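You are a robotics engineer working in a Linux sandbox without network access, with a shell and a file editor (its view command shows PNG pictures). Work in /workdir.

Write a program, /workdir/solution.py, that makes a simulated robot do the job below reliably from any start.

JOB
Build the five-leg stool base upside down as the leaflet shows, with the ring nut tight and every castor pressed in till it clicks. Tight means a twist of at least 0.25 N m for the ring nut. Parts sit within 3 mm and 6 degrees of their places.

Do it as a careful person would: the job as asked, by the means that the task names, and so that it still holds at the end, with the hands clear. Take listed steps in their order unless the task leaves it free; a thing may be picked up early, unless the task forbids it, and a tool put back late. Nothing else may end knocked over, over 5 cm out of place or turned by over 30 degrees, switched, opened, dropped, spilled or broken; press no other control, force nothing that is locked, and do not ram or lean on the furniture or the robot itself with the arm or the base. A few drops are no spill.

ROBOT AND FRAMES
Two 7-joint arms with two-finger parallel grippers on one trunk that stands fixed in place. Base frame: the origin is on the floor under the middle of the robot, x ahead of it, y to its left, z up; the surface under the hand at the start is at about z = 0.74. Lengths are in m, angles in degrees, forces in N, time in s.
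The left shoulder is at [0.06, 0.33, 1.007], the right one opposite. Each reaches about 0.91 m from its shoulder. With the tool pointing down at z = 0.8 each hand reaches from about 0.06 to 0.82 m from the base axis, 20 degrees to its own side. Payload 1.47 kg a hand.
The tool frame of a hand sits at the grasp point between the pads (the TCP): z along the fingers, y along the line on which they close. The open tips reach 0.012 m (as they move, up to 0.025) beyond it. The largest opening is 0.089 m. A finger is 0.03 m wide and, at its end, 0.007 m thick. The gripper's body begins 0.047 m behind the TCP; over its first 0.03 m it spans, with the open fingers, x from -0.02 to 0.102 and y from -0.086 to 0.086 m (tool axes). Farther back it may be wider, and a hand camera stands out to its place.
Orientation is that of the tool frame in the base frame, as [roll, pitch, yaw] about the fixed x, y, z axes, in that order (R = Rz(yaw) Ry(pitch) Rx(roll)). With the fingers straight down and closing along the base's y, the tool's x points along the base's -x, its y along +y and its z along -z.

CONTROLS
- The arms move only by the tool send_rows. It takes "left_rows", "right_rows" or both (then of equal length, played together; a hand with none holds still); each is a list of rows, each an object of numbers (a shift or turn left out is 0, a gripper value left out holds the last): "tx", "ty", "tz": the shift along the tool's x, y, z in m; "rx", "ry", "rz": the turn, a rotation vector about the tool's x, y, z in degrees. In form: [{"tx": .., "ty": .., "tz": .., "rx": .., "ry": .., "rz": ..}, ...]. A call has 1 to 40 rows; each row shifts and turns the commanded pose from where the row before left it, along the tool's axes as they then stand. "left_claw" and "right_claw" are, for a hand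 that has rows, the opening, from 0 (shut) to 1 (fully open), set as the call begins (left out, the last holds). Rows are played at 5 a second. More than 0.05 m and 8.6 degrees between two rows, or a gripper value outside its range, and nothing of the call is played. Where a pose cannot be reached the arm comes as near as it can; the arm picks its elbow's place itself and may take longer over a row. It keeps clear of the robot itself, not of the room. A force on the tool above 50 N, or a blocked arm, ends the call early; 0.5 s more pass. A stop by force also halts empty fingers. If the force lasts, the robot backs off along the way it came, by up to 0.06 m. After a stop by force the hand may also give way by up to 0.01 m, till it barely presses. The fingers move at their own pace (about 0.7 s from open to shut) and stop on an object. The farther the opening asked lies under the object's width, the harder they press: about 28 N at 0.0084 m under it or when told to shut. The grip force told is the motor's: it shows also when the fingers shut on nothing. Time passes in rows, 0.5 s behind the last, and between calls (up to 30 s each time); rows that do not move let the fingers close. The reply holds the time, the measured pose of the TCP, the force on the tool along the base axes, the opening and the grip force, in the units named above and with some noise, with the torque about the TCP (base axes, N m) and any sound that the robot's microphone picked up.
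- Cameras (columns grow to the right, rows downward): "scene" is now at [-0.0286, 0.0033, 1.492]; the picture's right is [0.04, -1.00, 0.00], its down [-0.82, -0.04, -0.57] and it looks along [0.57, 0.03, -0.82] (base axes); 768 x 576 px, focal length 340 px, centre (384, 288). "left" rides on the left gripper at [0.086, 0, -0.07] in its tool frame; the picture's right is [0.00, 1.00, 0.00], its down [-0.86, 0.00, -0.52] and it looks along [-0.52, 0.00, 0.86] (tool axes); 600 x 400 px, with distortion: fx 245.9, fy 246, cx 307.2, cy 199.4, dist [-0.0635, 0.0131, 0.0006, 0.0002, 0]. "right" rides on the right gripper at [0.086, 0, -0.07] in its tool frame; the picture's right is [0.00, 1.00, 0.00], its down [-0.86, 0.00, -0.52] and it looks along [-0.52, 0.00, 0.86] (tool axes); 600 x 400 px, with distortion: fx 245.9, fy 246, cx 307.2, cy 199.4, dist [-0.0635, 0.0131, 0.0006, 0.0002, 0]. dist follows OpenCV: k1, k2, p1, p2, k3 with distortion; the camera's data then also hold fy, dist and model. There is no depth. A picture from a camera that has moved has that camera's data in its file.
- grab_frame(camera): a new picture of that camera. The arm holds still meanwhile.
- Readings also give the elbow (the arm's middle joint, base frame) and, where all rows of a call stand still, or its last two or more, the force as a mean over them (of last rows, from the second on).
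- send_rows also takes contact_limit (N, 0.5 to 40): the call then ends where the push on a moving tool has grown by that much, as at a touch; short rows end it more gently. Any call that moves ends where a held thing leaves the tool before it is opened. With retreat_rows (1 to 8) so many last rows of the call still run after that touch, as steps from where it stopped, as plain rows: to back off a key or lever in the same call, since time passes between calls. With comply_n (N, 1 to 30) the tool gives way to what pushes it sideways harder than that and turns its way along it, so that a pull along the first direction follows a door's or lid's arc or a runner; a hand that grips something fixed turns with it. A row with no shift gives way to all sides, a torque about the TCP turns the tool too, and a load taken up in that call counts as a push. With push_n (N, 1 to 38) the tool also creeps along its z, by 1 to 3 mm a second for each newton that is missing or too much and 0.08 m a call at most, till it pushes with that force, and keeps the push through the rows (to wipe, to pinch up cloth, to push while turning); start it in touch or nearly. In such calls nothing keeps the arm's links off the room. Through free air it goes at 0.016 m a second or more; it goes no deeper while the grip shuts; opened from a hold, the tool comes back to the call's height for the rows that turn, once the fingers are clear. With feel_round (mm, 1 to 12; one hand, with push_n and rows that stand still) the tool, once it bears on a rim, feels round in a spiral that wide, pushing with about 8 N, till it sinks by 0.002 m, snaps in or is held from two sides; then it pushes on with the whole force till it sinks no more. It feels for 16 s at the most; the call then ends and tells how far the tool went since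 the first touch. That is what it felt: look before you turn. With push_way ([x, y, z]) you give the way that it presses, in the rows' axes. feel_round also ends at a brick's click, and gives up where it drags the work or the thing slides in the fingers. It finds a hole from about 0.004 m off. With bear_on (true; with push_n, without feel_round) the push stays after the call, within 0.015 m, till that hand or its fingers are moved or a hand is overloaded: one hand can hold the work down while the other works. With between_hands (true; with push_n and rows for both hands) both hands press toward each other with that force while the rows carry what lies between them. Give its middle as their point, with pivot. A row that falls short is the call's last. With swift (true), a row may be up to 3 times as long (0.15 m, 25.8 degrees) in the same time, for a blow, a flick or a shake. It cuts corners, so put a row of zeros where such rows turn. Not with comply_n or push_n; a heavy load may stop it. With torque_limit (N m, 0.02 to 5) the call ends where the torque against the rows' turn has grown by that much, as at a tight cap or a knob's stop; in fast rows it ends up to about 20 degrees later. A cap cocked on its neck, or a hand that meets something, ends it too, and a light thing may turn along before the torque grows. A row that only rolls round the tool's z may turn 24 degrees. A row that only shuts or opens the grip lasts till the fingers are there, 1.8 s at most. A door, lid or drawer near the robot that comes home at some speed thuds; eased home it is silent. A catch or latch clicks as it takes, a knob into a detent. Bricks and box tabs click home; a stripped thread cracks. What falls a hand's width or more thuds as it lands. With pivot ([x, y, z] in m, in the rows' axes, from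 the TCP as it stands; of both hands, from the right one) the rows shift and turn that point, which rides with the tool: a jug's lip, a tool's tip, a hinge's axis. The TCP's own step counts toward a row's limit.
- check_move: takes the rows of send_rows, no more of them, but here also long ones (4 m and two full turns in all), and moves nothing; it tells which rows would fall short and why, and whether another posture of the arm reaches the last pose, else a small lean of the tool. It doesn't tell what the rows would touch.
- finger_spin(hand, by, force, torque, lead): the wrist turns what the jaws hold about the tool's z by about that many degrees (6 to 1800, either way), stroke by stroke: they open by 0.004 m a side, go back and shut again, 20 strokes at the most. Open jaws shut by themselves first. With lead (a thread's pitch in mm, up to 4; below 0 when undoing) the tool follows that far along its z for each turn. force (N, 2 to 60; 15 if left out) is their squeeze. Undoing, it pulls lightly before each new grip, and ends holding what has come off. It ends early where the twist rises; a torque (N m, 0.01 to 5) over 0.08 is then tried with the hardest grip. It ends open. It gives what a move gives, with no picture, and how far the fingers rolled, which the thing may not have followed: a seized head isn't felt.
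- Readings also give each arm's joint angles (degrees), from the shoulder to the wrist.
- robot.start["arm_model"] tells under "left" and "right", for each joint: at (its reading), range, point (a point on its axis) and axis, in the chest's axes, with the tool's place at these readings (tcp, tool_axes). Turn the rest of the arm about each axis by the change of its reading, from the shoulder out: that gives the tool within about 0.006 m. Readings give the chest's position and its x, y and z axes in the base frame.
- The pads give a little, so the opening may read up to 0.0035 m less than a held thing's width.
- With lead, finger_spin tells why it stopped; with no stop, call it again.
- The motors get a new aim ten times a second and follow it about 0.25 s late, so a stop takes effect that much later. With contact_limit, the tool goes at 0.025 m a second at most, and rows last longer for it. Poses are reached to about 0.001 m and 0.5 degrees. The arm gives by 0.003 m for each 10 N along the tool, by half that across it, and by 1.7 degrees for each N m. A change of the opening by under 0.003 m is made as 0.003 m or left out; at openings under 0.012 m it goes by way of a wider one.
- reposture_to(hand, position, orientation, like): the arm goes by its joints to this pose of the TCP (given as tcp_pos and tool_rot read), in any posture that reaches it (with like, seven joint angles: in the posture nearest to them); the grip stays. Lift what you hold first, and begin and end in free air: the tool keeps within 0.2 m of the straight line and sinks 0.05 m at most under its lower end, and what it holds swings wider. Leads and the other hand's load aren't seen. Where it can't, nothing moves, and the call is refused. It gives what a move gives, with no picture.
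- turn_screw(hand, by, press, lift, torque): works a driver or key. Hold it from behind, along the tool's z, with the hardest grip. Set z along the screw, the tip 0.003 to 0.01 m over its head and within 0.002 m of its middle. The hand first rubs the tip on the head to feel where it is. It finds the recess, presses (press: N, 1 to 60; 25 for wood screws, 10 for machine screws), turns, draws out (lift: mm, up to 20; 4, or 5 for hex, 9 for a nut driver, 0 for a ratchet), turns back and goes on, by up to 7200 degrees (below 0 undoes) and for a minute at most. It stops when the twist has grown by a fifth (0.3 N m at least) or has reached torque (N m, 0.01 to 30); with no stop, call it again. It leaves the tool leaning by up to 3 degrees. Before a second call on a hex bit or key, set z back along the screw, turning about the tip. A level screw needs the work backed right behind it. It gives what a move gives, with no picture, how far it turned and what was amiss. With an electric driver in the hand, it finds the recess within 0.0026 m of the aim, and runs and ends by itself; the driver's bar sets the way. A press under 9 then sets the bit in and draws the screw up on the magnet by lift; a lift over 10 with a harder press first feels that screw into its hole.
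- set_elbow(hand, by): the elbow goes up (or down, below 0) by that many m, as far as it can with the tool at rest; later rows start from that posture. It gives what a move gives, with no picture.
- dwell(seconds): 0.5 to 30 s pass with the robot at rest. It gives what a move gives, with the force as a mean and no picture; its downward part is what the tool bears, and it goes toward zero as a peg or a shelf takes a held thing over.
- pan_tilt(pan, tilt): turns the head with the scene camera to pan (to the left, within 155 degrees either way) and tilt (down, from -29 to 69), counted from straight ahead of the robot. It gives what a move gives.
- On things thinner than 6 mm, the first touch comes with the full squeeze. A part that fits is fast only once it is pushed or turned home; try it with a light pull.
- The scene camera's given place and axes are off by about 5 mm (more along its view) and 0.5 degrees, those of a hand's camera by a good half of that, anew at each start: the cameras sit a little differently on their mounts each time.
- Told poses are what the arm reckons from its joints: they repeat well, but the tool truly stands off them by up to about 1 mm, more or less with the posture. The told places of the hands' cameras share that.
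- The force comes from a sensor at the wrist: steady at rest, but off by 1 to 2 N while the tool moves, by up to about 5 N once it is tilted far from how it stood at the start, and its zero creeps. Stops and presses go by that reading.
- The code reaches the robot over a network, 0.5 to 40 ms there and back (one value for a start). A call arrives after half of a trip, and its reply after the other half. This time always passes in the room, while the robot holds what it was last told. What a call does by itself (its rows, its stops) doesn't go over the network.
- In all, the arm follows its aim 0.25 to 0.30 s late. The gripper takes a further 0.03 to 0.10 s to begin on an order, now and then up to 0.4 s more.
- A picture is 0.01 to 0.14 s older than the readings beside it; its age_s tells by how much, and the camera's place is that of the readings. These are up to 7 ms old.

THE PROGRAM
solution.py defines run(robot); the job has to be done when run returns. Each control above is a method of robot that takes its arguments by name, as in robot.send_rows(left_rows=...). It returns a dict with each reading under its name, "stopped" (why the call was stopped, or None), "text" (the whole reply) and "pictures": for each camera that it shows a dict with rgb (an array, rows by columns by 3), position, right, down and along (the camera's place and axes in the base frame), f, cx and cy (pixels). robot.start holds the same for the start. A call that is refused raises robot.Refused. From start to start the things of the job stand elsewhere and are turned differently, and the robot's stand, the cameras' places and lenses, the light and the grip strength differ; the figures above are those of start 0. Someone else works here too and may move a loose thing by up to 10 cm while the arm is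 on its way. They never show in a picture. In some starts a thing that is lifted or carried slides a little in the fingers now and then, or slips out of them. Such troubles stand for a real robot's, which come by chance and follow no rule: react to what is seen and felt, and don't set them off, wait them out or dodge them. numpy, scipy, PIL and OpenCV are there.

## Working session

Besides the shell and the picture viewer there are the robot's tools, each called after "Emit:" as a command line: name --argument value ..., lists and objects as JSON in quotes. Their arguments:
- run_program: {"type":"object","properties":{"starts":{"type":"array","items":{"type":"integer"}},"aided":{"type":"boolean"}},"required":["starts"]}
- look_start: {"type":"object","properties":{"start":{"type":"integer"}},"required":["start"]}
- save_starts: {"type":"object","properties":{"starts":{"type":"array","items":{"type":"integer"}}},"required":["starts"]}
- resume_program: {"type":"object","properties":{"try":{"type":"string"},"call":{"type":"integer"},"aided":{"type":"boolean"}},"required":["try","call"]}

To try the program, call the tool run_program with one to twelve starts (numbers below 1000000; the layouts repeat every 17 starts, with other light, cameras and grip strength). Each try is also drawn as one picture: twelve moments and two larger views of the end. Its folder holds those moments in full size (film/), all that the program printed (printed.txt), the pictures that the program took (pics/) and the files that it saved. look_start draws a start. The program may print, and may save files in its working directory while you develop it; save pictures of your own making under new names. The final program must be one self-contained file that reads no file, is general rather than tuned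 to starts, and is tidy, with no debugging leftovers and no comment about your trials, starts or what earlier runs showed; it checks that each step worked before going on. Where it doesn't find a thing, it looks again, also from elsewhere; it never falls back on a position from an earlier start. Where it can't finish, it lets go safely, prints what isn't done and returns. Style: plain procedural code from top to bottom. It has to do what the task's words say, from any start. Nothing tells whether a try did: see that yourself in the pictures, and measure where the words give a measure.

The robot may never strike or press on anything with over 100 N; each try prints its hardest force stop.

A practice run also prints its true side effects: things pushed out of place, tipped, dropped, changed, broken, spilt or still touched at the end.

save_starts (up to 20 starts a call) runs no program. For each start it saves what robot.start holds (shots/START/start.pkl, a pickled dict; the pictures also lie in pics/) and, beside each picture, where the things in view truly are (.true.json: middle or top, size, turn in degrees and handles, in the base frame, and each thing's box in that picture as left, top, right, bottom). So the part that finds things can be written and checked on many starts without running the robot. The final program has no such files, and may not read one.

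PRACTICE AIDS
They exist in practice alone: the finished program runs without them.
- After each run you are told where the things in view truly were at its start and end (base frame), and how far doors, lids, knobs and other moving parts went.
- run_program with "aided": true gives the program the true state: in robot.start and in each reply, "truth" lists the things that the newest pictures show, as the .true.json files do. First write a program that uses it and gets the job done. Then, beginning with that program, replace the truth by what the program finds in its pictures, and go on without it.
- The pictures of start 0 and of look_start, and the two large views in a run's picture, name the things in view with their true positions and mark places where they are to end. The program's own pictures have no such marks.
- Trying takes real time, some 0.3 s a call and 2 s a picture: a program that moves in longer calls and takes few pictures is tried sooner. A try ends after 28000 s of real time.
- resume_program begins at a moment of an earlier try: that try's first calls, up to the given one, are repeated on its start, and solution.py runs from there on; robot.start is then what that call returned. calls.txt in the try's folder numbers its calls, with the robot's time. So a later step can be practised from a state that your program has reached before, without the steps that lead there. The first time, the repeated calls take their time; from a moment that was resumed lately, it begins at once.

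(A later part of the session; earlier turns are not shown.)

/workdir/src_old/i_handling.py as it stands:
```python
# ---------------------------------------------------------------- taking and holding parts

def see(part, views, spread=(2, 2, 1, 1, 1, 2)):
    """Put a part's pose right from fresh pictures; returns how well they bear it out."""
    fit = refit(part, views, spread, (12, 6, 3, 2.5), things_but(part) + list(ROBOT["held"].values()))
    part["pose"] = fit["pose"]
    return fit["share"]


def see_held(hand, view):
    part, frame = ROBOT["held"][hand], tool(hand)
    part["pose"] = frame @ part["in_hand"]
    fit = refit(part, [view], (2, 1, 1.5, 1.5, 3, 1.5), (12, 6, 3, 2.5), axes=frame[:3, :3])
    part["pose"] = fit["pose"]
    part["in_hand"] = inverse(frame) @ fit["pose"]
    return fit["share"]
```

```bash
cd /workdir && cat src/g_motion.py src/h_grasps.py
```

```text
# ---------------------------------------------------------------- moving

CAMERA_ON_TOOL = shift(0.0863, 0, -0.0707) @ turn(Y, -31.14) @ turn(Z, 90)


def hand_points(width):
    """Points on the outside of a hand at this opening (tool frame)."""
    points = []
    for middle, half in zip(*hand_boxes(width)):
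        spacing = 0.009 if middle[2] > -0.04 else 0.02
        axes = [np.linspace(-1, 1, int(2 * size / spacing) + 2) for size in half]
        grid = np.stack(np.meshgrid(*axes), -1).reshape(-1, 3)
        points.append(middle + half * grid[np.abs(grid).max(1) == 1])
    return np.vstack(points)


def clearance(frames, points, things):
    """For each pose, how near these points of it come to the room, the arms' feet or things."""
    result = [np.zeros(0)]
    for first in range(0, len(frames), 200):
        placed = apply(frames[first:first + 200], points)
        feet = [length((placed - shoulder(hand))[..., :2]) - 0.07 for hand in HANDS]
        result.append(np.minimum.reduce([room_gap(placed), gap_to(things, placed, 0.022), *feet]).min(1))
    return np.concatenate(result)


def rows_between(start, end, step):
    """Rows that carry the tool from one pose to another along a straight line."""
    way = inverse(start) @ end
    spin = Rotation.from_matrix(way[:3, :3]).as_rotvec()
    count = min(36, int(max(length(way[:3, 3]) / step, np.degrees(length(spin)) / 8)) + 1)
    rows = []
    for k in range(count):
        move = Rotation.from_rotvec(-spin * k / count).apply(way[:3, 3])
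        values = np.concatenate([move, np.degrees(spin)]) / count
        rows.append(dict(zip(("tx", "ty", "tz", "rx", "ry", "rz"), values.tolist())))
    return rows


def play(hand, rows, width=None, **options):
    """Play rows; returns why they were stopped, or None."""
    if width is not None:
        options[hand + "_claw"] = float(np.clip(width / FULL_OPENING, 0, 1))
    return command("send_rows", **{hand + "_rows": rows}, **options)["stopped"]


def glide(hand, target, step=0.025, **options):
    return play(hand, rows_between(tool(hand), target, step) + [{}], **options)


def set_opening(hand, width):
    play(hand, [{}] * 3, width)


def way_is_clear(hand, start, end, points, things):
    """Whether the arm and these points of the hand stay clear between two postures."""
    postures = np.linspace(start, end, int(np.abs(end - start).max() / 0.05) + 6)
    gap = arm_gap(hand, postures, joints(other(hand)))
    if gap.min() < min(0.024, gap[0], gap[-1]) - 0.004:
        return False
    tools = forward(hand, postures)[0]
    gone = np.cumsum(length(np.diff(tools[:, :3, 3], axis=0, prepend=tools[:1, :3, 3])))
    gap = clearance(tools, points, things)
    need = np.minimum(gap[0] + 0.1 * gone, gap[-1] + 0.1 * (gone[-1] - gone)) - 0.003
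    return (gap > np.minimum(need, 0.018)).all()


def rest_pose(hand):
    if hand == "left":
        return downward((0.42, 0.54, 1.08), 15)
    return downward((0.46, ROOM["wall"] + 0.2, 1.12), 0)


def detours(hand, target):
    """Tool poses to go by: over the way's two ends, drawn in toward the resting place, and that place."""
    rest, frames = rest_pose(hand), [rest_pose(hand), downward((0.45, shoulder(hand)[1] / 2, 1.05), 0)]
    for end in (tool(hand), target):
        inward = (rest[:3, 3] - end[:3, 3]) * [1, 1, 0]
        frames += [shift(*(share * inward + rise * Z)) @ end
                   for share, rise in ((0, 0.05), (0.1, 0.1), (0.3, 0.17), (0.7, max(0, 1.05 - end[2, 3])))]
        frames.append(downward(end[:3, 3] + 0.3 * inward + 0.15 * Z, heading_of(end[:3, 3] - shoulder(hand))))
    return np.array(frames)


def travel(hand, target, then=None):
    """Bring the tool to a pose through free air, in an easy posture; False where there is no way."""
    here, beside, load = joints(hand), joints(other(hand)), ROBOT["held"].get(hand)
    points, things = hand_points(opening(hand)), without(ROOM["parts"], load)
    if load:
        points = np.vstack([points, apply(load["in_hand"], MODELS[load["kind"]]["skin"][:250])])
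    goal, cost = postures_for(hand, target[None], beside, here, None if then is None else then[None])
    if np.isinf(cost[0]):
        return False
    frames = detours(hand, target)
    postures, cost = postures_for(hand, frames, beside, (here + goal[0]) / 2)
    usable = np.isfinite(cost) & (clearance(frames, points, things) > 0.02)
    stops = [(target, goal[0]), (None, here), *zip(frames[usable], postures[usable])]
    routes, reached = [(0.0, 0.0, [1])], set()
    while routes:
        _, spent, route = heapq.heappop(routes)
        posture = stops[route[-1]][1]
        if route[-1] in reached or (route[1:] and not way_is_clear(hand, stops[route[-2]][1], posture, points, things)):
            continue
        if route[-1] == 0:
            return all(swing(hand, *stops[k]) for k in route[1:])
        reached.add(route[-1])
        for k, (_, onward) in enumerate(stops):
            total = spent + 0.6 + length(onward - posture)
            heapq.heappush(routes, (total + length(goal[0] - onward) + 0.6 * (k > 0), total, route + [k]))
    return False


def swing(hand, target, posture):
    """Go by the joints; a way that the robot turns down is split in two."""
    stops = [(target, posture)]
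    while stops:
        frame, like = stops[-1]
        angles = Rotation.from_matrix(frame[:3, :3]).as_euler("xyz", degrees=True)
        try:
            reply = command("reposture_to", hand=hand, position=frame[:3, 3].tolist(),
                            orientation=angles.tolist(), like=np.degrees(like).tolist())
        except ROBOT["link"].Refused:
            if np.abs(like - joints(hand)).max() < 0.3:
                return False
            halfway = (like + joints(hand)) / 2
            stops.append((forward(hand, halfway[None])[0][0], halfway))
            continue
        require(not reply["stopped"], f"the {hand} arm was stopped on its way")
        stops.pop()
    return True


def go(hand, target, then=None):
    require(travel(hand, target, then), f"there is no free way for the {hand} arm")


def park(hand):
    if length(tool(hand)[:3, 3] - rest_pose(hand)[:3, 3]) > 0.02:
        go(hand, rest_pose(hand))
    ROBOT["rest"][hand] = joints(hand)


# ---------------------------------------------------------------- looking

def look(camera):
    """A new picture, taken once the arm has come to rest."""
    if camera in HANDS:
        play(camera, [{}])
    return make_view(camera, command("grab_frame", camera=camera)["pictures"][camera])


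def look_around(hand, point, distance, count):
    """Up to count pictures of a point from different sides."""
    park(other(hand))
    views, outward = [], heading_of(point - shoulder(hand))
    for side, pitch in ((-80, 5), (0, 31), (80, 5), (140, 15), (-140, 15), (-45, 5), (45, 5), (0, 5),
                        (-50, 60), (50, 60), (0, 60), (-45, 31), (45, 31), (0, 45)):
        frame = downward((0, 0, 0), outward + side, pitch)
        camera = frame @ CAMERA_ON_TOOL
        if len(views) < count and all(angle_between(view["told"][:3, 2], camera[:3, 2]) > 14 for view in views):
            if travel(hand, shift(*(point - camera[:3, 3] - distance * camera[:3, 2])) @ frame):
                views.append(look(hand))
    return views


def look_everywhere():
    """Pictures of the whole table, from both hands and the head."""
    near, far, wall = max(0.43, ROOM["front"] + 0.14), min(0.68, ROOM["front"] + 0.38), ROOM["wall"]
    rounds = {"left": [(near + 0.02, 0.45, 0, 0), (far + 0.02, 0.47, 0, 31), (far, 0.42, -90, 0),
                       (near, 0.42, -90, 0), (near + 0.06, 0.2, -30, 20)],
              "right": [(near + 0.02, wall + 0.24, 0, 0), (near, wall + 0.19, -90, 20), (far, wall + 0.19, -90, 20),
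                        (far + 0.02, wall + 0.22, 0, 31), (far, wall + 0.27, 90, 0), (near, wall + 0.28, 90, 0),
                        (near + 0.08, -0.04, 30, 20)]}
    views = []
    for hand in HANDS:
        park(other(hand))
        for x, y, heading, pitch in rounds[hand]:
            if travel(hand, downward((x, y, ROOM["table"] + 0.26), heading, pitch)):
                views.append(look(hand))
    park("right")
    return views + [look("scene")]


def whole_table(views):
    return paint_volume(views, (ROOM["front"] - 0.1, ROOM["wall"] - 0.04), (ROOM["front"] + 0.7, 0.8))


def nearer_hand(point):
    return min(HANDS, key=lambda hand: length(point - shoulder(hand)) + 0.25 * (hand in ROBOT["held"]))


def note_found(part, fit):
    move(part, fit["pose"])
    part["firm"] = fit.get("firm", False)


def hunt(part):
    """Find a part that may not be where it was: at that place, around it, then on the whole table."""
    kind, things = part["kind"], things_but(part)
    point = np.append(middle_of(part)[:2], min(middle_of(part)[2], ROOM["table"] + 0.04))
    for hand in HANDS:
        if hand not in ROBOT["held"] and opening(hand) < 0.06:
            set_opening(hand, FULL_OPENING)
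    views = look_around(nearer_hand(point), point, 0.22 if kind in ("castor", "insert") else 0.3, 3 + (kind == "castor"))
    fit = full_fit(part, views, things) if views[1:] else {"share": 0}
    found = [fit] if fit["share"] > 0.42 and proven(fit, views, things) and not sunk(kind, fit["pose"], things) else []
    if views and not found:
        found = find(paint_volume(views, point[:2] - 0.2, point[:2] + 0.2), kind, 1, things)
    found = found or find(whole_table(views + look_everywhere()), kind, 1, things)
    require(found, f"the {kind} is not to be found")
    note_found(part, found[0])


def look_again():
    """Look at the whole table anew, and find the loose parts that are no longer where they were."""
    volume = whole_table(look_everywhere())
    for part in loose_parts():
        views = best_views(volume["views"], middle_of(part), 5)
        share = refit(part, views, (2, 2, 2, 3, 3, 3), others=things_but(part))["share"] if views else 1
        if share < 0.3:
            for fit in find(volume, part["kind"], 1, things_but(part)):
                if fit["share"] > share + 0.1:
                    note_found(part, fit)
# ---------------------------------------------------------------- choosing grasps

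ROUND = range(0, 360, 15)
STOP_COST = 4.0


def pinch(frame, width, depth, cost, use="fit", aside=0.0, spare=0.012):
    """A grasp whose pads close on the origin of frame, with the tips depth beyond it.

    Its use is to fit the part, only to carry it, to pass it to the other hand, or to fetch it from a bad place.
    """
    return {"pose": frame @ shift(aside, 0, depth - tip_reach(width)), "width": width, "open": width + spare,
            "cost": cost, "use": use}


def leg_grasps():
    grasps = []
    for x in (0.072, 0.1, 0.13, 0.16):
        width, top, cost = 0.0385 - 0.06 * x, 0.0488 - 0.121 * x, ((x - 0.085) / 0.06) ** 2
        for heading in (180, 0):
            for pitch in (-15, 0, 15, 30, 45):
                frame = downward((x, 0, top - (0.012 if x < 0.11 else 0.008)), heading, pitch)
                use = "fit" if x < 0.08 and 0 <= pitch <= 30 else "carry"
                grasps.append(pinch(frame, width, 0.011, cost + 1.2 * (heading == 0 and use == "fit"), use))
    for side in (1, -1):
        frame = shift(0.155, 0.006 * side, 0.015) @ turn(X, -90 * side) @ downward((0, 0, 0), 0)
        grasps.append(pinch(frame, 0.031, 0.011, 1, "pass", spare=0.016))
    return grasps


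def insert_grasps():
    grasps = [pinch(downward((0, 0, 0.0283), heading, pitch), 0.0232, 0.007, abs(pitch) / 60)
              for heading in ROUND for pitch in (-15, 0, 15, 30)]
    return grasps + [pinch(downward((0, 0, 0.0283), heading, pitch), 0.0232, 0.005, 1.5, "carry", aside)
                     for heading in ROUND[::2] for pitch in (-50, -35, 45, 60, 80) for aside in (-0.007, 0.007)]


def castor_grasps():
    grasps = []
    for heading in (180, 0):
        for pitch in range(-135, 136, 15):
            use, cost = "fit" if abs(pitch) <= 30 else "carry", min(1, abs(pitch) / 60)
            grasps.append(pinch(downward((0.014, 0, 0.059), heading, pitch), 0.048, 0.012, cost + (heading == 0) / 2, use))
            if abs(pitch) <= 105:
                grasps.append(pinch(downward((0.0175, 0, 0.059), heading + 90, pitch), 0.0545, 0.012, 1, "carry"))
    return grasps


GRASPS = {
    "hub": [pinch(downward((0, 0, 0.064), heading, pitch), 0.0385, 0.011, pitch / 60)
            for heading in ROUND for pitch in (0, 15, 30)],
    "leg": leg_grasps(),
    "plate": [pinch(downward((0, 0, 0.012), heading, pitch), 0.052, 0.0058 - pitch / 4000, pitch / 20)
              for heading in ROUND for pitch in (0, 10, 20)],
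    "nut": [pinch(downward((0, 0, 0.01), heading, pitch), 0.055, 0.0062 - pitch / 4000, pitch / 20)
            for heading in ROUND for pitch in (0, 10, 20, 35)],
    "insert": insert_grasps(),
    "castor": castor_grasps(),
}
PRESSING = [grasp for grasp in GRASPS["castor"] if grasp["use"] == "fit"]

# Points of each part round which the fingers may close when none of the grasps above can be had.
HANDLES = {"hub": [(0, 0, 0.064)], "plate": [(0, 0, 0.012)], "nut": [(0, 0, 0.01)],
           "leg": [(x, 0, 0.032 - 0.1 * x) for x in (0.02, 0.05, 0.08, 0.11, 0.14, 0.17)] + [(0.2024, 0, 0.028)],
           "insert": [(0, 0, 0.013), (0, 0, 0.028)], "castor": [(0.0192, 0, 0.059), (0, 0, 0.035), (0, 0, 0.015)]}


def effort(tools, width, things, hands=HANDS):
    """How hard it is for each hand, open to width, to come to each tool pose."""
    _, first, back = np.unique(tools.reshape(-1, 16).round(4) + 0.0, axis=0, return_index=True, return_inverse=True)
    tools, points = tools.reshape(-1, 4, 4)[first], hand_points(width)
    lean = angle_between(tools[:, :3, 2], -Z)
    cost = np.where(lean < 73, (lean / 45) ** 2 + (np.maximum(0, lean - 50) / 7) ** 2, np.inf)
    for backed, need in ((0.0, 0.0005), (0.025, 0.003), (0.05, 0.005), (0.075, 0.008)):
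        live = np.isfinite(cost)
        gap = clearance(tools[live] @ shift(z=-backed), points, things)
        cost[live] += np.where(gap > need, (np.maximum(0, need + 0.005 - gap) / 0.005) ** 2, np.inf)
    live, result = np.isfinite(cost), np.array([cost] * len(hands))
    for costs, hand in zip(result, hands):
        costs[live] += postures_for(hand, tools[live], ROBOT["rest"][other(hand)], then=shift(z=0.07) @ tools[live])[1]
        costs += (np.maximum(0, ROBOT["arm"][hand]["side"] * tools[:, 1, 3] - 0.1) / 0.1) ** 2
    return result[:, back.ravel()]


def efforts(frames, grasps, things):
    """The effort for each hand of holding a part at each of these poses with each grasp."""
    result = np.zeros((len(HANDS), len(frames), len(grasps)))
    widths, poses = (np.array([grasp[key] for grasp in grasps]) for key in ("open", "pose"))
    for width in np.unique(widths):
        tools = np.array(frames)[:, None] @ poses[widths == width]
        result[:, :, widths == width] = effort(tools, width, things).reshape(len(HANDS), len(frames), -1)
    return result + [grasp["cost"] for grasp in grasps]


def pick_efforts(part, grasps, things):
    """The effort of each grasp on a part where it is, for each hand; grasps that failed there count more."""
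    cost = efforts([part["pose"]], grasps, things)[:, 0]
    for hand, failed in part["shunned"]:
        tools = part["pose"] @ np.array([grasp["pose"] for grasp in grasps])
        near = (length(tools[:, :3, 3] - failed[:3, 3]) < 0.015) & (np.abs(tools - failed).max((1, 2)) < 0.5)
        cost[HANDS.index(hand), near] += 2
    if holder_of(part):
        cost[HANDS.index(holder_of(part))] = np.inf
        cost[:, ~used_to(grasps, "fit")] = np.inf
    return cost


def fetching_grasps(part):
    """The easiest of all the ways in which the pads meet opposite sides of a part as it lies."""
    model, grasps = MODELS[part["kind"]], []
    turns = pose(part["pose"][:3, :3].T) @ np.array([downward((0, 0, 0), heading, pitch, roll) for heading in ROUND
                                                     for pitch in range(-45, 61, 15) for roll in range(-30, 31, 10)])
    for handle in HANDLES[part["kind"]]:
        near = length(model["skin"] - handle) < 0.045
        points = (model["skin"][near] - handle) @ turns[:, :3, :3]
        normals = model["normals"][near] @ turns[:, :3, :3]
        for depth in (0.011, 0.006):
            between = (np.abs(points[..., 0]) < 0.015) & (points[..., 2] < depth)
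            sides = np.array([np.where(between, side * points[..., 1], -1) for side in (1, -1)])
            reach = sides.max(2)
            touch = (sides > reach[..., None] - 0.001)[..., None]
            spots, ways = ((touch * values).sum(2) / touch.sum(2) for values in (points, normals))
            slant, wedge = angle_between(spots[0] - spots[1], Y), length(ways[0] + ways[1]) / 2
            cost = 1.5 + slant / 15 + wedge / 0.15 + length(handle - model["middle"]) / 0.04 + (depth < 0.01)
            for k in np.flatnonzero((slant < 35) & (wedge < 0.3) & (reach.sum(0) < 0.07)):
                frame = shift(*handle) @ turns[k] @ shift(y=(reach[0, k] - reach[1, k]) / 2)
                grasps.append(pinch(frame, 0.004 * np.ceil(reach[:, k].sum() / 0.004), depth, cost[k], "fetch", spare=0.01))
    cost = pick_efforts(part, grasps, things_but()).min(0)
    return [grasps[k] for k in np.argsort(cost)[:16] if np.isfinite(cost[k])]


def used_to(grasps, *uses):
    return np.array([grasp["use"] in uses for grasp in grasps], bool)


def holder_of(part):
    return next((hand for hand, held in ROBOT["held"].items() if held is part), None)


# ---------------------------------------------------------------- choosing places

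def place_at(seat, base=None, cost=0.0, uses=("fit",), giver=None):
    """A pose for a part, on another part or in the room, and the grasps with which it may be brought there.

    With a giver, the part is held at that pose for the other hand.
    """
    return {"seat": seat, "base": base, "cost": cost, "uses": uses, "giver": giver}


def pose_of(place):
    return place["seat"] if place["base"] is None else place["base"]["pose"] @ place["seat"]


def table_places(part, things):
    """Places on the table where a part can lie clear of these things: as it rests, or as it lay and may topple."""
    kind = part["kind"]
    solids, skin = without(things, *parts_of(*BOARDS)), MODELS[kind]["skin"][:150]
    lies = [turn(Y, 49), turn(Y, -91), turn(X, 90), turn(X, -90)] if kind == "castor" else [np.eye(4)]
    if kind == "insert":
        lies.append(turn(Y, 81.5))
    costs = np.repeat([0] * len(lies) + [3], 12)
    if all(angle_between(lie[2, :3], part["pose"][2, :3]) > 8 for lie in lies):
        lies.append(pose(part["pose"][:3, :3]))
    lies = np.array([turn(Z, yaw) @ resting(kind, lie, ROOM["table"]) for lie in lies for yaw in ROUND[::2]])
    spots = grid_of(ROOM["front"] + np.arange(0.07, 0.42, 0.02), np.arange(-0.3, 0.58, 0.02), ROOM["table"] + 0.02)
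    spots = spots.reshape(-1, 3)
    score = gap_to(solids, spots, 0.09) - 0.1 * length(spots[:, :2] - [0.45, 0.0])
    places, used = [], 0
    while used < (4 if kind in ("castor", "insert") else 6) and np.isfinite(score.max()):
        spot = spots[score.argmax()]
        frames = grounded(kind, shift(*spot[:2]) @ lies)
        body = apply(frames, skin)
        wider = body + 0.012 * unit((body - spot) * [1, 1, 0])
        good = (np.ptp(floor_under(np.hstack([body, wider])), axis=1) == 0) & (wider[..., 0].min(1) > ROOM["front"])
        good &= (gap_to(solids, body).min(1) > 0.015) & (room_gap(body + 0.05 * Z).min(1) > 0.04)
        places += [place_at(frames[k], None, costs[k], ("fit", "carry", "fetch")) for k in np.flatnonzero(good)]
        used += good.any()
        score[length(spots - spot) < (0.11 if good.any() else 0.03)] = -np.inf
    return places


def stopovers(part):
    """Places where a part can wait to be taken anew: the table or, for a leg on its side, the other hand."""
    places = table_places(part, things_but(part))
    for place in places:
        for earlier in part["stops"]:
            if angle_between(place["seat"][2, :3], earlier[2, :3]) < 15:
                place["cost"] += 1 + 2 * (length((place["seat"] - earlier)[:3, 3]) < 0.08)
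    if part["kind"] == "leg" and abs(part["pose"][2, 2]) < 0.7:
        for yaw in (-25, 0, 25, 155, 180, 205):
            for roll in (-45, 45):
                frame = shift(0.47, 0, ROOM["table"] + 0.16) @ turn(Z, yaw) @ turn(X, roll) @ shift(-0.11)
                places.append(place_at(frame, uses=("pass",), giver="right" if frame[1, 2] > 0 else "left"))
    return places


def place_efforts(places, grasps, things):
    """For each hand, place and grasp: the effort of bringing a part there, and that of taking it from there."""
    takes = efforts([pose_of(place) for place in places], grasps, things)
    gives = takes - [grasp["cost"] for grasp in grasps]
    for k, place in enumerate(places):
        gives[:, k, ~used_to(grasps, *place["uses"])] = np.inf
        if place["giver"]:
            side = HANDS.index(place["giver"])
            gives[1 - side, k] = takes[side, k] = takes[1 - side, k, ~used_to(grasps, "fit")] = np.inf
    return gives + np.array([[place["cost"]] for place in places]), takes


def plan(part, goals):
    """The first carry of the easiest way to a goal: hand, grasp, and stopovers with their costs from there on."""
    grasps, things, stops = GRASPS[part["kind"]], things_but(part), []
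    picks = pick_efforts(part, grasps, things)
    onward = place_efforts(goals, grasps, things)[0].min(1)
    if (picks + onward).min() > STOP_COST + 1.5 and not holder_of(part):
        stops, extra = stopovers(part), fetching_grasps(part)
        if extra:
            grasps, picks = grasps + extra, np.hstack([picks, pick_efforts(part, extra, things)])
            onward = np.hstack([onward, place_efforts(goals, extra, things)[0].min(1)])
    if stops:
        gives, takes = place_efforts(stops, grasps, things)
        for _ in range(3):
            values = (takes + onward[:, None]).min((0, 2)) + STOP_COST
            onward = np.minimum(onward, (gives + values[:, None]).min(1))
        stops = [{**stop, "cost": stop["cost"] + value} for stop, value in zip(stops, values) if np.isfinite(value)]
    total = picks + onward
    if np.isinf(total.min()):
        return None
    side, best = np.unravel_index(total.argmin(), total.shape)
    return HANDS[side], grasps[best], stops


def by_ease(hand, places):
    """The places to which the hand can bring the part as it now holds it, the easiest first."""
    part = ROBOT["held"][hand]
    places = [place for place in places if place["giver"] in (None, hand) and part["grasp"]["use"] in place["uses"]]
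    if not places:
        return []
    tools = np.array([pose_of(place) for place in places]) @ inverse(part["in_hand"])
    cost = effort(tools, part["grasp"]["open"], things_but(), [hand])[0] + [place["cost"] for place in places]
    return [places[k] for k in np.argsort(cost) if np.isfinite(cost[k])]
```

```bash
cd /workdir && cat src/i_handling.py
```

```text
# ---------------------------------------------------------------- taking and placing parts

# How high over its place a part is held while it is lined up.
LOOK_FROM = {"hub": 0.03, "leg": 0.043, "plate": 0.036, "nut": 0.02, "insert": 0.023, "castor": 0.06}
PLAY = (0.3, 0.3, 0.2, 0.1, 0.1, 1.5)


def fit_together(part, views, *extra):
    """A part fitted to fresh pictures together with what is fitted to it, and with extra riders."""
    riders = [(rider, PLAY) for rider in riders_of(part) if all(rider is not more for more, _ in extra)] + list(extra)
    spread = (3, 3, 1, 0.4, 0.4, 3) if part["kind"] == "castor" else (3, 3, 2, 4, 4, 4)
    if part["firm"]:
        spread = (3, 3, 0.05, 0.02, 0.02, 1 if part["state"] == "built" else 3)
    return refit(part, views, spread, CLOSE_UP, things_but(part, *(rider for rider, _ in riders)), riders=riders)


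def see(part, views):
    """Put a part's pose right from fresh pictures; False where they don't show it."""
    fit = fit_together(part, views) if views else {"share": 0}
    if fit["share"] > 0.33:
        move(part, fit["pose"])
    return fit["share"] > 0.33


def shows(view, points):
    """The share of these points (base frame) that neither a hand nor its load hides."""
    return np.mean(~behind_hands(view, points) & ~behind_parts(camera_of(view)[:3, 3], points, view["load"]))


def ring(frame, radius):
    return np.array([(frame @ turn(Z, angle) @ shift(radius))[:3, 3] for angle in ROUND])


def see_held(hand, view):
    """Find how a part sits in the fingers; if it has slid, look for it farther from where it was gripped."""
    part, frame = ROBOT["held"][hand], tool(hand)
    loosely = part["grasp"]["use"] == "fetch"
    spread = (2, 2, 2, 6, 6, 6) if loosely else (1.2, 1, 1.5, 1, 2, 1)
    if part["kind"] == "castor" and not loosely and shows(view, ring(frame @ part["in_hand"] @ shift(z=0.008), 0.0075)) < 0.4:
        spread = (1.2, 1, 1.5, 0.5, 0.4, 0.5)

    def fitted(slide):
        guess = {"kind": part["kind"], "pose": frame @ slide @ part["gripped"]}
        return refit(guess, [{**view, "load": []}], spread, CLOSE_UP, axes=frame[:3, :3])

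    fit = fitted(np.eye(4))
    if fit["share"] < 0.42:
        slides = [shift(x, 0, z) for x in (-0.004, 0, 0.004) for z in (-0.004, 0, 0.004, 0.008)]
        if loosely:
            slides = [turn(X, roll) @ turn(Z, yaw) for roll in (-20, 0, 20) for yaw in (-20, 0, 20)]
        slid = max((fitted(slide @ turn(Y, pitch)) for slide in slides for pitch in range(-30, 31, 10)),
                   key=lambda trial: trial["share"])
        if slid["share"] > fit["share"] + 0.06:
            fit, part["gripped"] = slid, inverse(frame) @ slid["pose"]
    if fit["share"] > 0.2:
        part["in_hand"] = inverse(frame) @ fit["pose"]
    part["pose"] = frame @ part["in_hand"]
    return fit["share"] > 0.2


def approach(hand, target, width):
    """Bring the open hand to a short way before a grasp; False where there is no way."""
    if other(hand) not in ROBOT["held"]:
        park(other(hand))
    set_opening(hand, width)
    return travel(hand, target @ shift(z=-0.075), target)


def close_in(hand, target):
    """The last part of the way to a grasp, ready to stop at a touch; then the fingers shut."""
    glide(hand, target @ shift(z=-0.045))
    glide(hand, target, contact_limit=5)
    require(length(tool(hand)[:3, 3] - target[:3, 3]) < 0.004, f"the {hand} hand met something")
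    set_opening(hand, 0)


def back_off(hand, width):
    set_opening(hand, width)
    glide(hand, tool(hand) @ shift(z=-0.065))


def grip(hand, part, grasp):
    """Shut a hand on a part; False where the arm has no way to it."""
    part["shunned"].append((hand, part["pose"] @ grasp["pose"]))
    if not approach(hand, part["pose"] @ grasp["pose"], grasp["open"]):
        return False
    views, points = [look(hand)], hand_points(grasp["open"])
    require(see(part, views), f"the {part['kind']} is not where it was")
    target = part["pose"] @ grasp["pose"]
    for thing in without(loose_parts(), part):
        if gap_to([thing], apply(target, points)).min() < 0.012:
            see(thing, views)
    if clearance(target[None], points, things_but(part))[0] < -0.001:
        return False
    close_in(hand, target)
    least = 0.6 * grasp["width"] if grasp["use"] == "fetch" else grasp["width"] - 0.005
    require(least < opening(hand) < grasp["open"] - 0.005, f"the {part['kind']} was not gripped well")
    in_hand = inverse(tool(hand)) @ part["pose"]
    miss = (in_hand - inverse(grasp["pose"]))[:3, 3]
    if opening(hand) < grasp["width"] + 0.003:
        in_hand = shift(miss[0], 0, miss[2]) @ inverse(grasp["pose"])
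    part.update(grasp=grasp, gripped=in_hand, in_hand=in_hand, shunned=[], firm=False)
    ROBOT["held"][hand] = part
    return True


def pick(hand, part, grasp):
    """Take a part from where it lies or from the other hand; False where the arm has no way to it."""
    giver = holder_of(part)
    if not grip(hand, part, grasp):
        return False
    if giver:
        del ROBOT["held"][giver]
        back_off(giver, 0.06)
        park(giver)
    else:
        axis = part["pose"][:3, 2] if part["pose"][2, 2] > 0.85 and part["kind"] == "castor" else Z
        glide(hand, shift(*0.03 * axis) @ tool(hand), step=0.008)
        glide(hand, shift(z=0.04) @ tool(hand))
    require(opening(hand) > 0.005, f"the {part['kind']} slipped out")
    return True


def tool_over(hand, place, height):
    return shift(z=height) @ pose_of(place) @ inverse(ROBOT["held"][hand]["in_hand"])


def offset_from(hand, place):
    """Where the held part stands from its place."""
    return (tool(hand) @ ROBOT["held"][hand]["in_hand"] - pose_of(place))[:3, 3]


def hover(hand, place):
    """Carry the held part to a little over its place; False where there is no way."""
    if other(hand) not in ROBOT["held"]:
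        park(other(hand))
    height = max(0.055, 0.025 + LOOK_FROM[ROBOT["held"][hand]["kind"]] * bool(place["base"]))
    return travel(hand, tool_over(hand, place, 0 if place["giver"] else height), tool_over(hand, place, 0))


def carry(hand, places):
    """Carry the held part to the easiest of these places that there is a way to."""
    return next((place for place in by_ease(hand, places)[:12] if hover(hand, place)), None)


def line_up(hand, place):
    """Put the held part in line over its seat, by what the hand's camera shows of both."""
    part, base, height = ROBOT["held"][hand], place["base"], LOOK_FROM[ROBOT["held"][hand]["kind"]]
    for attempt in range(4):
        view = look(hand)
        require(see_held(hand, view), f"the {part['kind']} does not show in the {hand} hand")
        hidden = part["kind"] == "castor" and shows(view, ring(pose_of(place) @ shift(z=0.024), 0.0116)) < 0.5
        if (hidden or not see(base, [view])) and attempt == 0:
            require(see(base, look_around(hand, pose_of(place)[:3, 3], 0.26, 2)), f"the {base['kind']} has moved")
            require(hover(hand, place), f"there is no free way for the {hand} arm")
        offset = offset_from(hand, place)
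        if length(offset[:2]) < 0.0006 and offset[2] < height + 0.003:
            return
        glide(hand, tool_over(hand, place, height))


def lower(hand, place, beyond):
    """Lower the part till it touches or is beyond its seat by so much; where it catches early, feel for the hole."""
    part = ROBOT["held"][hand]
    entered, near, force = (0.021, 0.005, 15) if part["kind"] == "castor" else (0.005, 0.003, 7)
    if part["kind"] == "castor":
        glide(hand, tool_over(hand, place, 0.03))
    glide(hand, tool_over(hand, place, -beyond), step=0.004, contact_limit=5, comply_n=2)
    for attempt in range(3):
        if offset_from(hand, place)[2] > (0.01 if attempt == 2 else entered):
            play(hand, [{}] * 5, push_n=8, feel_round=4, push_way=(-tool(hand)[2, :3]).tolist())
        if offset_from(hand, place)[2] > near:
            down = shift(z=-offset_from(hand, place)[2] - beyond)
            glide(hand, down @ tool(hand), step=0.004, contact_limit=force, comply_n=2)
    require(offset_from(hand, place)[2] < 2 * near, f"the {part['kind']} did not go in")


def tamp(part, top, force):
    """Press down on a point of a part with the fingertips; returns how far over that point they came to rest."""
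    frames = [pose((part["pose"] @ grasp["pose"])[:3, :3], top) for grasp in GRASPS[part["kind"]] if grasp["use"] == "fit"]
    frames = np.array([frame @ shift(0.015 * np.sign(round(frame[2, 0], 1)), 0, -tip_reach(0.014)) for frame in frames])
    cost = effort(frames, 0.014, things_but(part)) + [[length(tool(hand)[:3, 3] - top) > 0.15] for hand in HANDS]
    for side, best in zip(*np.unravel_index(np.argsort(cost, None)[:6], cost.shape)):
        hand, frame = HANDS[side], frames[best]
        if np.isfinite(cost[side, best]) and approach(hand, frame, 0.014):
            glide(hand, shift(z=0.015) @ frame)
            glide(hand, shift(z=-0.005 - force / 3000) @ frame, step=0.002, contact_limit=force)
            height = tool(hand)[2, 3] - frame[2, 3]
            glide(hand, shift(z=0.06) @ frame)
            return height
    raise Failed(f"the {part['kind']} cannot be pressed down")


def let_go(hand):
    part = ROBOT["held"].pop(hand)
    part["pose"] = tool(hand) @ part["in_hand"]
    back_off(hand, part["grasp"]["open"] + 0.002)


def put(hand, place):
    """Set the part that hovers over a place down there; one that is held out for the other hand stays."""
    part = ROBOT["held"][hand]
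    see_held(hand, look(hand))
    if place["giver"]:
        return
    glide(hand, tool_over(hand, place, 0.025))
    glide(hand, tool_over(hand, place, -0.012), step=0.003, contact_limit=3)
    let_go(hand)
    part.update(pose=pose_of(place), firm=part["kind"] != "castor" and pose_of(place)[2, 2] > 0.999)
    part["stops"].append(part["pose"])
    if not (part["firm"] and see(part, [look(hand)])):
        hunt(part)


def bring(part, goals):
    """Get a part over one of the goals, by stopovers if need be: the hand that holds it, and the goal."""
    for _ in range(10):
        chosen = plan(part, goals)
        if not chosen:
            make_room(part, goals)
            continue
        hand, grasp, stops = chosen
        if pick(hand, part, grasp):
            place = carry(hand, goals + stops) or carry(hand, stopovers(part))
            require(place, f"there is no place for the {part['kind']}")
            if any(place is goal for goal in goals):
                return hand, place
            put(hand, place)
    raise Failed(f"the {part['kind']} cannot be brought to its place")


def ease_of(part):
    """The least effort of taking a part, with a stopover counted in where the grasp cannot fit it."""
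    grasps = GRASPS[part["kind"]]
    return (pick_efforts(part, grasps, things_but(part)) + STOP_COST * ~used_to(grasps, "fit")).min()


def make_room(part, goals):
    """Move aside the loose part that is most in the way."""
    skin = MODELS[part["kind"]]["skin"][:200]
    points = np.vstack([apply(part["pose"], skin), apply(pose_of(goals[0]), skin)])
    loose = without(loose_parts(), part)
    gaps = [gap_to([thing], points, 0.1).min() + np.isinf(ease_of(thing)) for thing in loose]
    require(min(gaps, default=1) < 0.08, f"the {part['kind']} is out of reach")
    put_aside(loose[int(np.argmin(gaps))])


def put_aside(part):
    """Lay a part down away from where it is and from where the legs are to go."""
    ghosts = [{"kind": "leg", "pose": parts_of("hub")[0]["pose"] @ seat} for seat in LEG_SEATS]
    places = table_places(part, things_but() + ghosts)
    require(places and plan(part, places), f"the {part['kind']} is in the way")
    put(*bring(part, places))


def find_stool():
    """See that the hub stands where it was; if not, find it anew, by its legs once it has some."""
    hub = parts_of("hub")[0]
    before, legs = hub["pose"], parts_of("leg", state="built")
    if not legs:
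        return hunt(hub)
    for leg in legs:
        move(leg, before @ leg["seat"])
    views = look_around(nearer_hand(before[:3, 3]), before[:3, 3], 0.3, 3)
    if see(hub, views):
        return
    views += look_everywhere()
    for leg in find(whole_table(views), "leg", 5, parts_of(*BOARDS)):
        move(hub, min((leg["pose"] @ inverse(seat) for seat in LEG_SEATS), key=lambda frame: turn_between(frame, before)))
        if see(hub, best_views(views, hub["pose"][:3, 3], 3)):
            return
    move(hub, before)
    raise Failed("the stool is not to be found")


def recover(part, thoroughly):
    """After a mishap: draw the hands back, set down what they hold, and find the stool and the part again."""
    hub, lost = parts_of("hub")[0], [part] + without(ROBOT["held"].values(), part)
    for hand in HANDS:
        if hand in ROBOT["held"] and opening(hand) < 0.005:
            held = ROBOT["held"].pop(hand)
            held["pose"] = tool(hand) @ held["in_hand"]
        if hand not in ROBOT["held"] and tool(hand)[2, 3] < ROOM["table"] + 0.2:
            back_off(hand, max(opening(hand) + 0.012, 0.04))
    for hand in list(ROBOT["held"]):
        if glide(hand, shift(z=0.05) @ tool(hand), step=0.005, contact_limit=15):
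            let_go(hand)
    if not holder_of(hub):
        find_stool()
    for hand, held in list(ROBOT["held"].items()):
        place = carry(hand, table_places(held, things_but()))
        require(place, f"there is no place for the {held['kind']}")
        put(hand, place)
        lost = without(lost, held)
    for thing in without(lost, hub):
        if thing["state"] == "loose":
            hunt(thing)
    if thoroughly:
        look_again()
```

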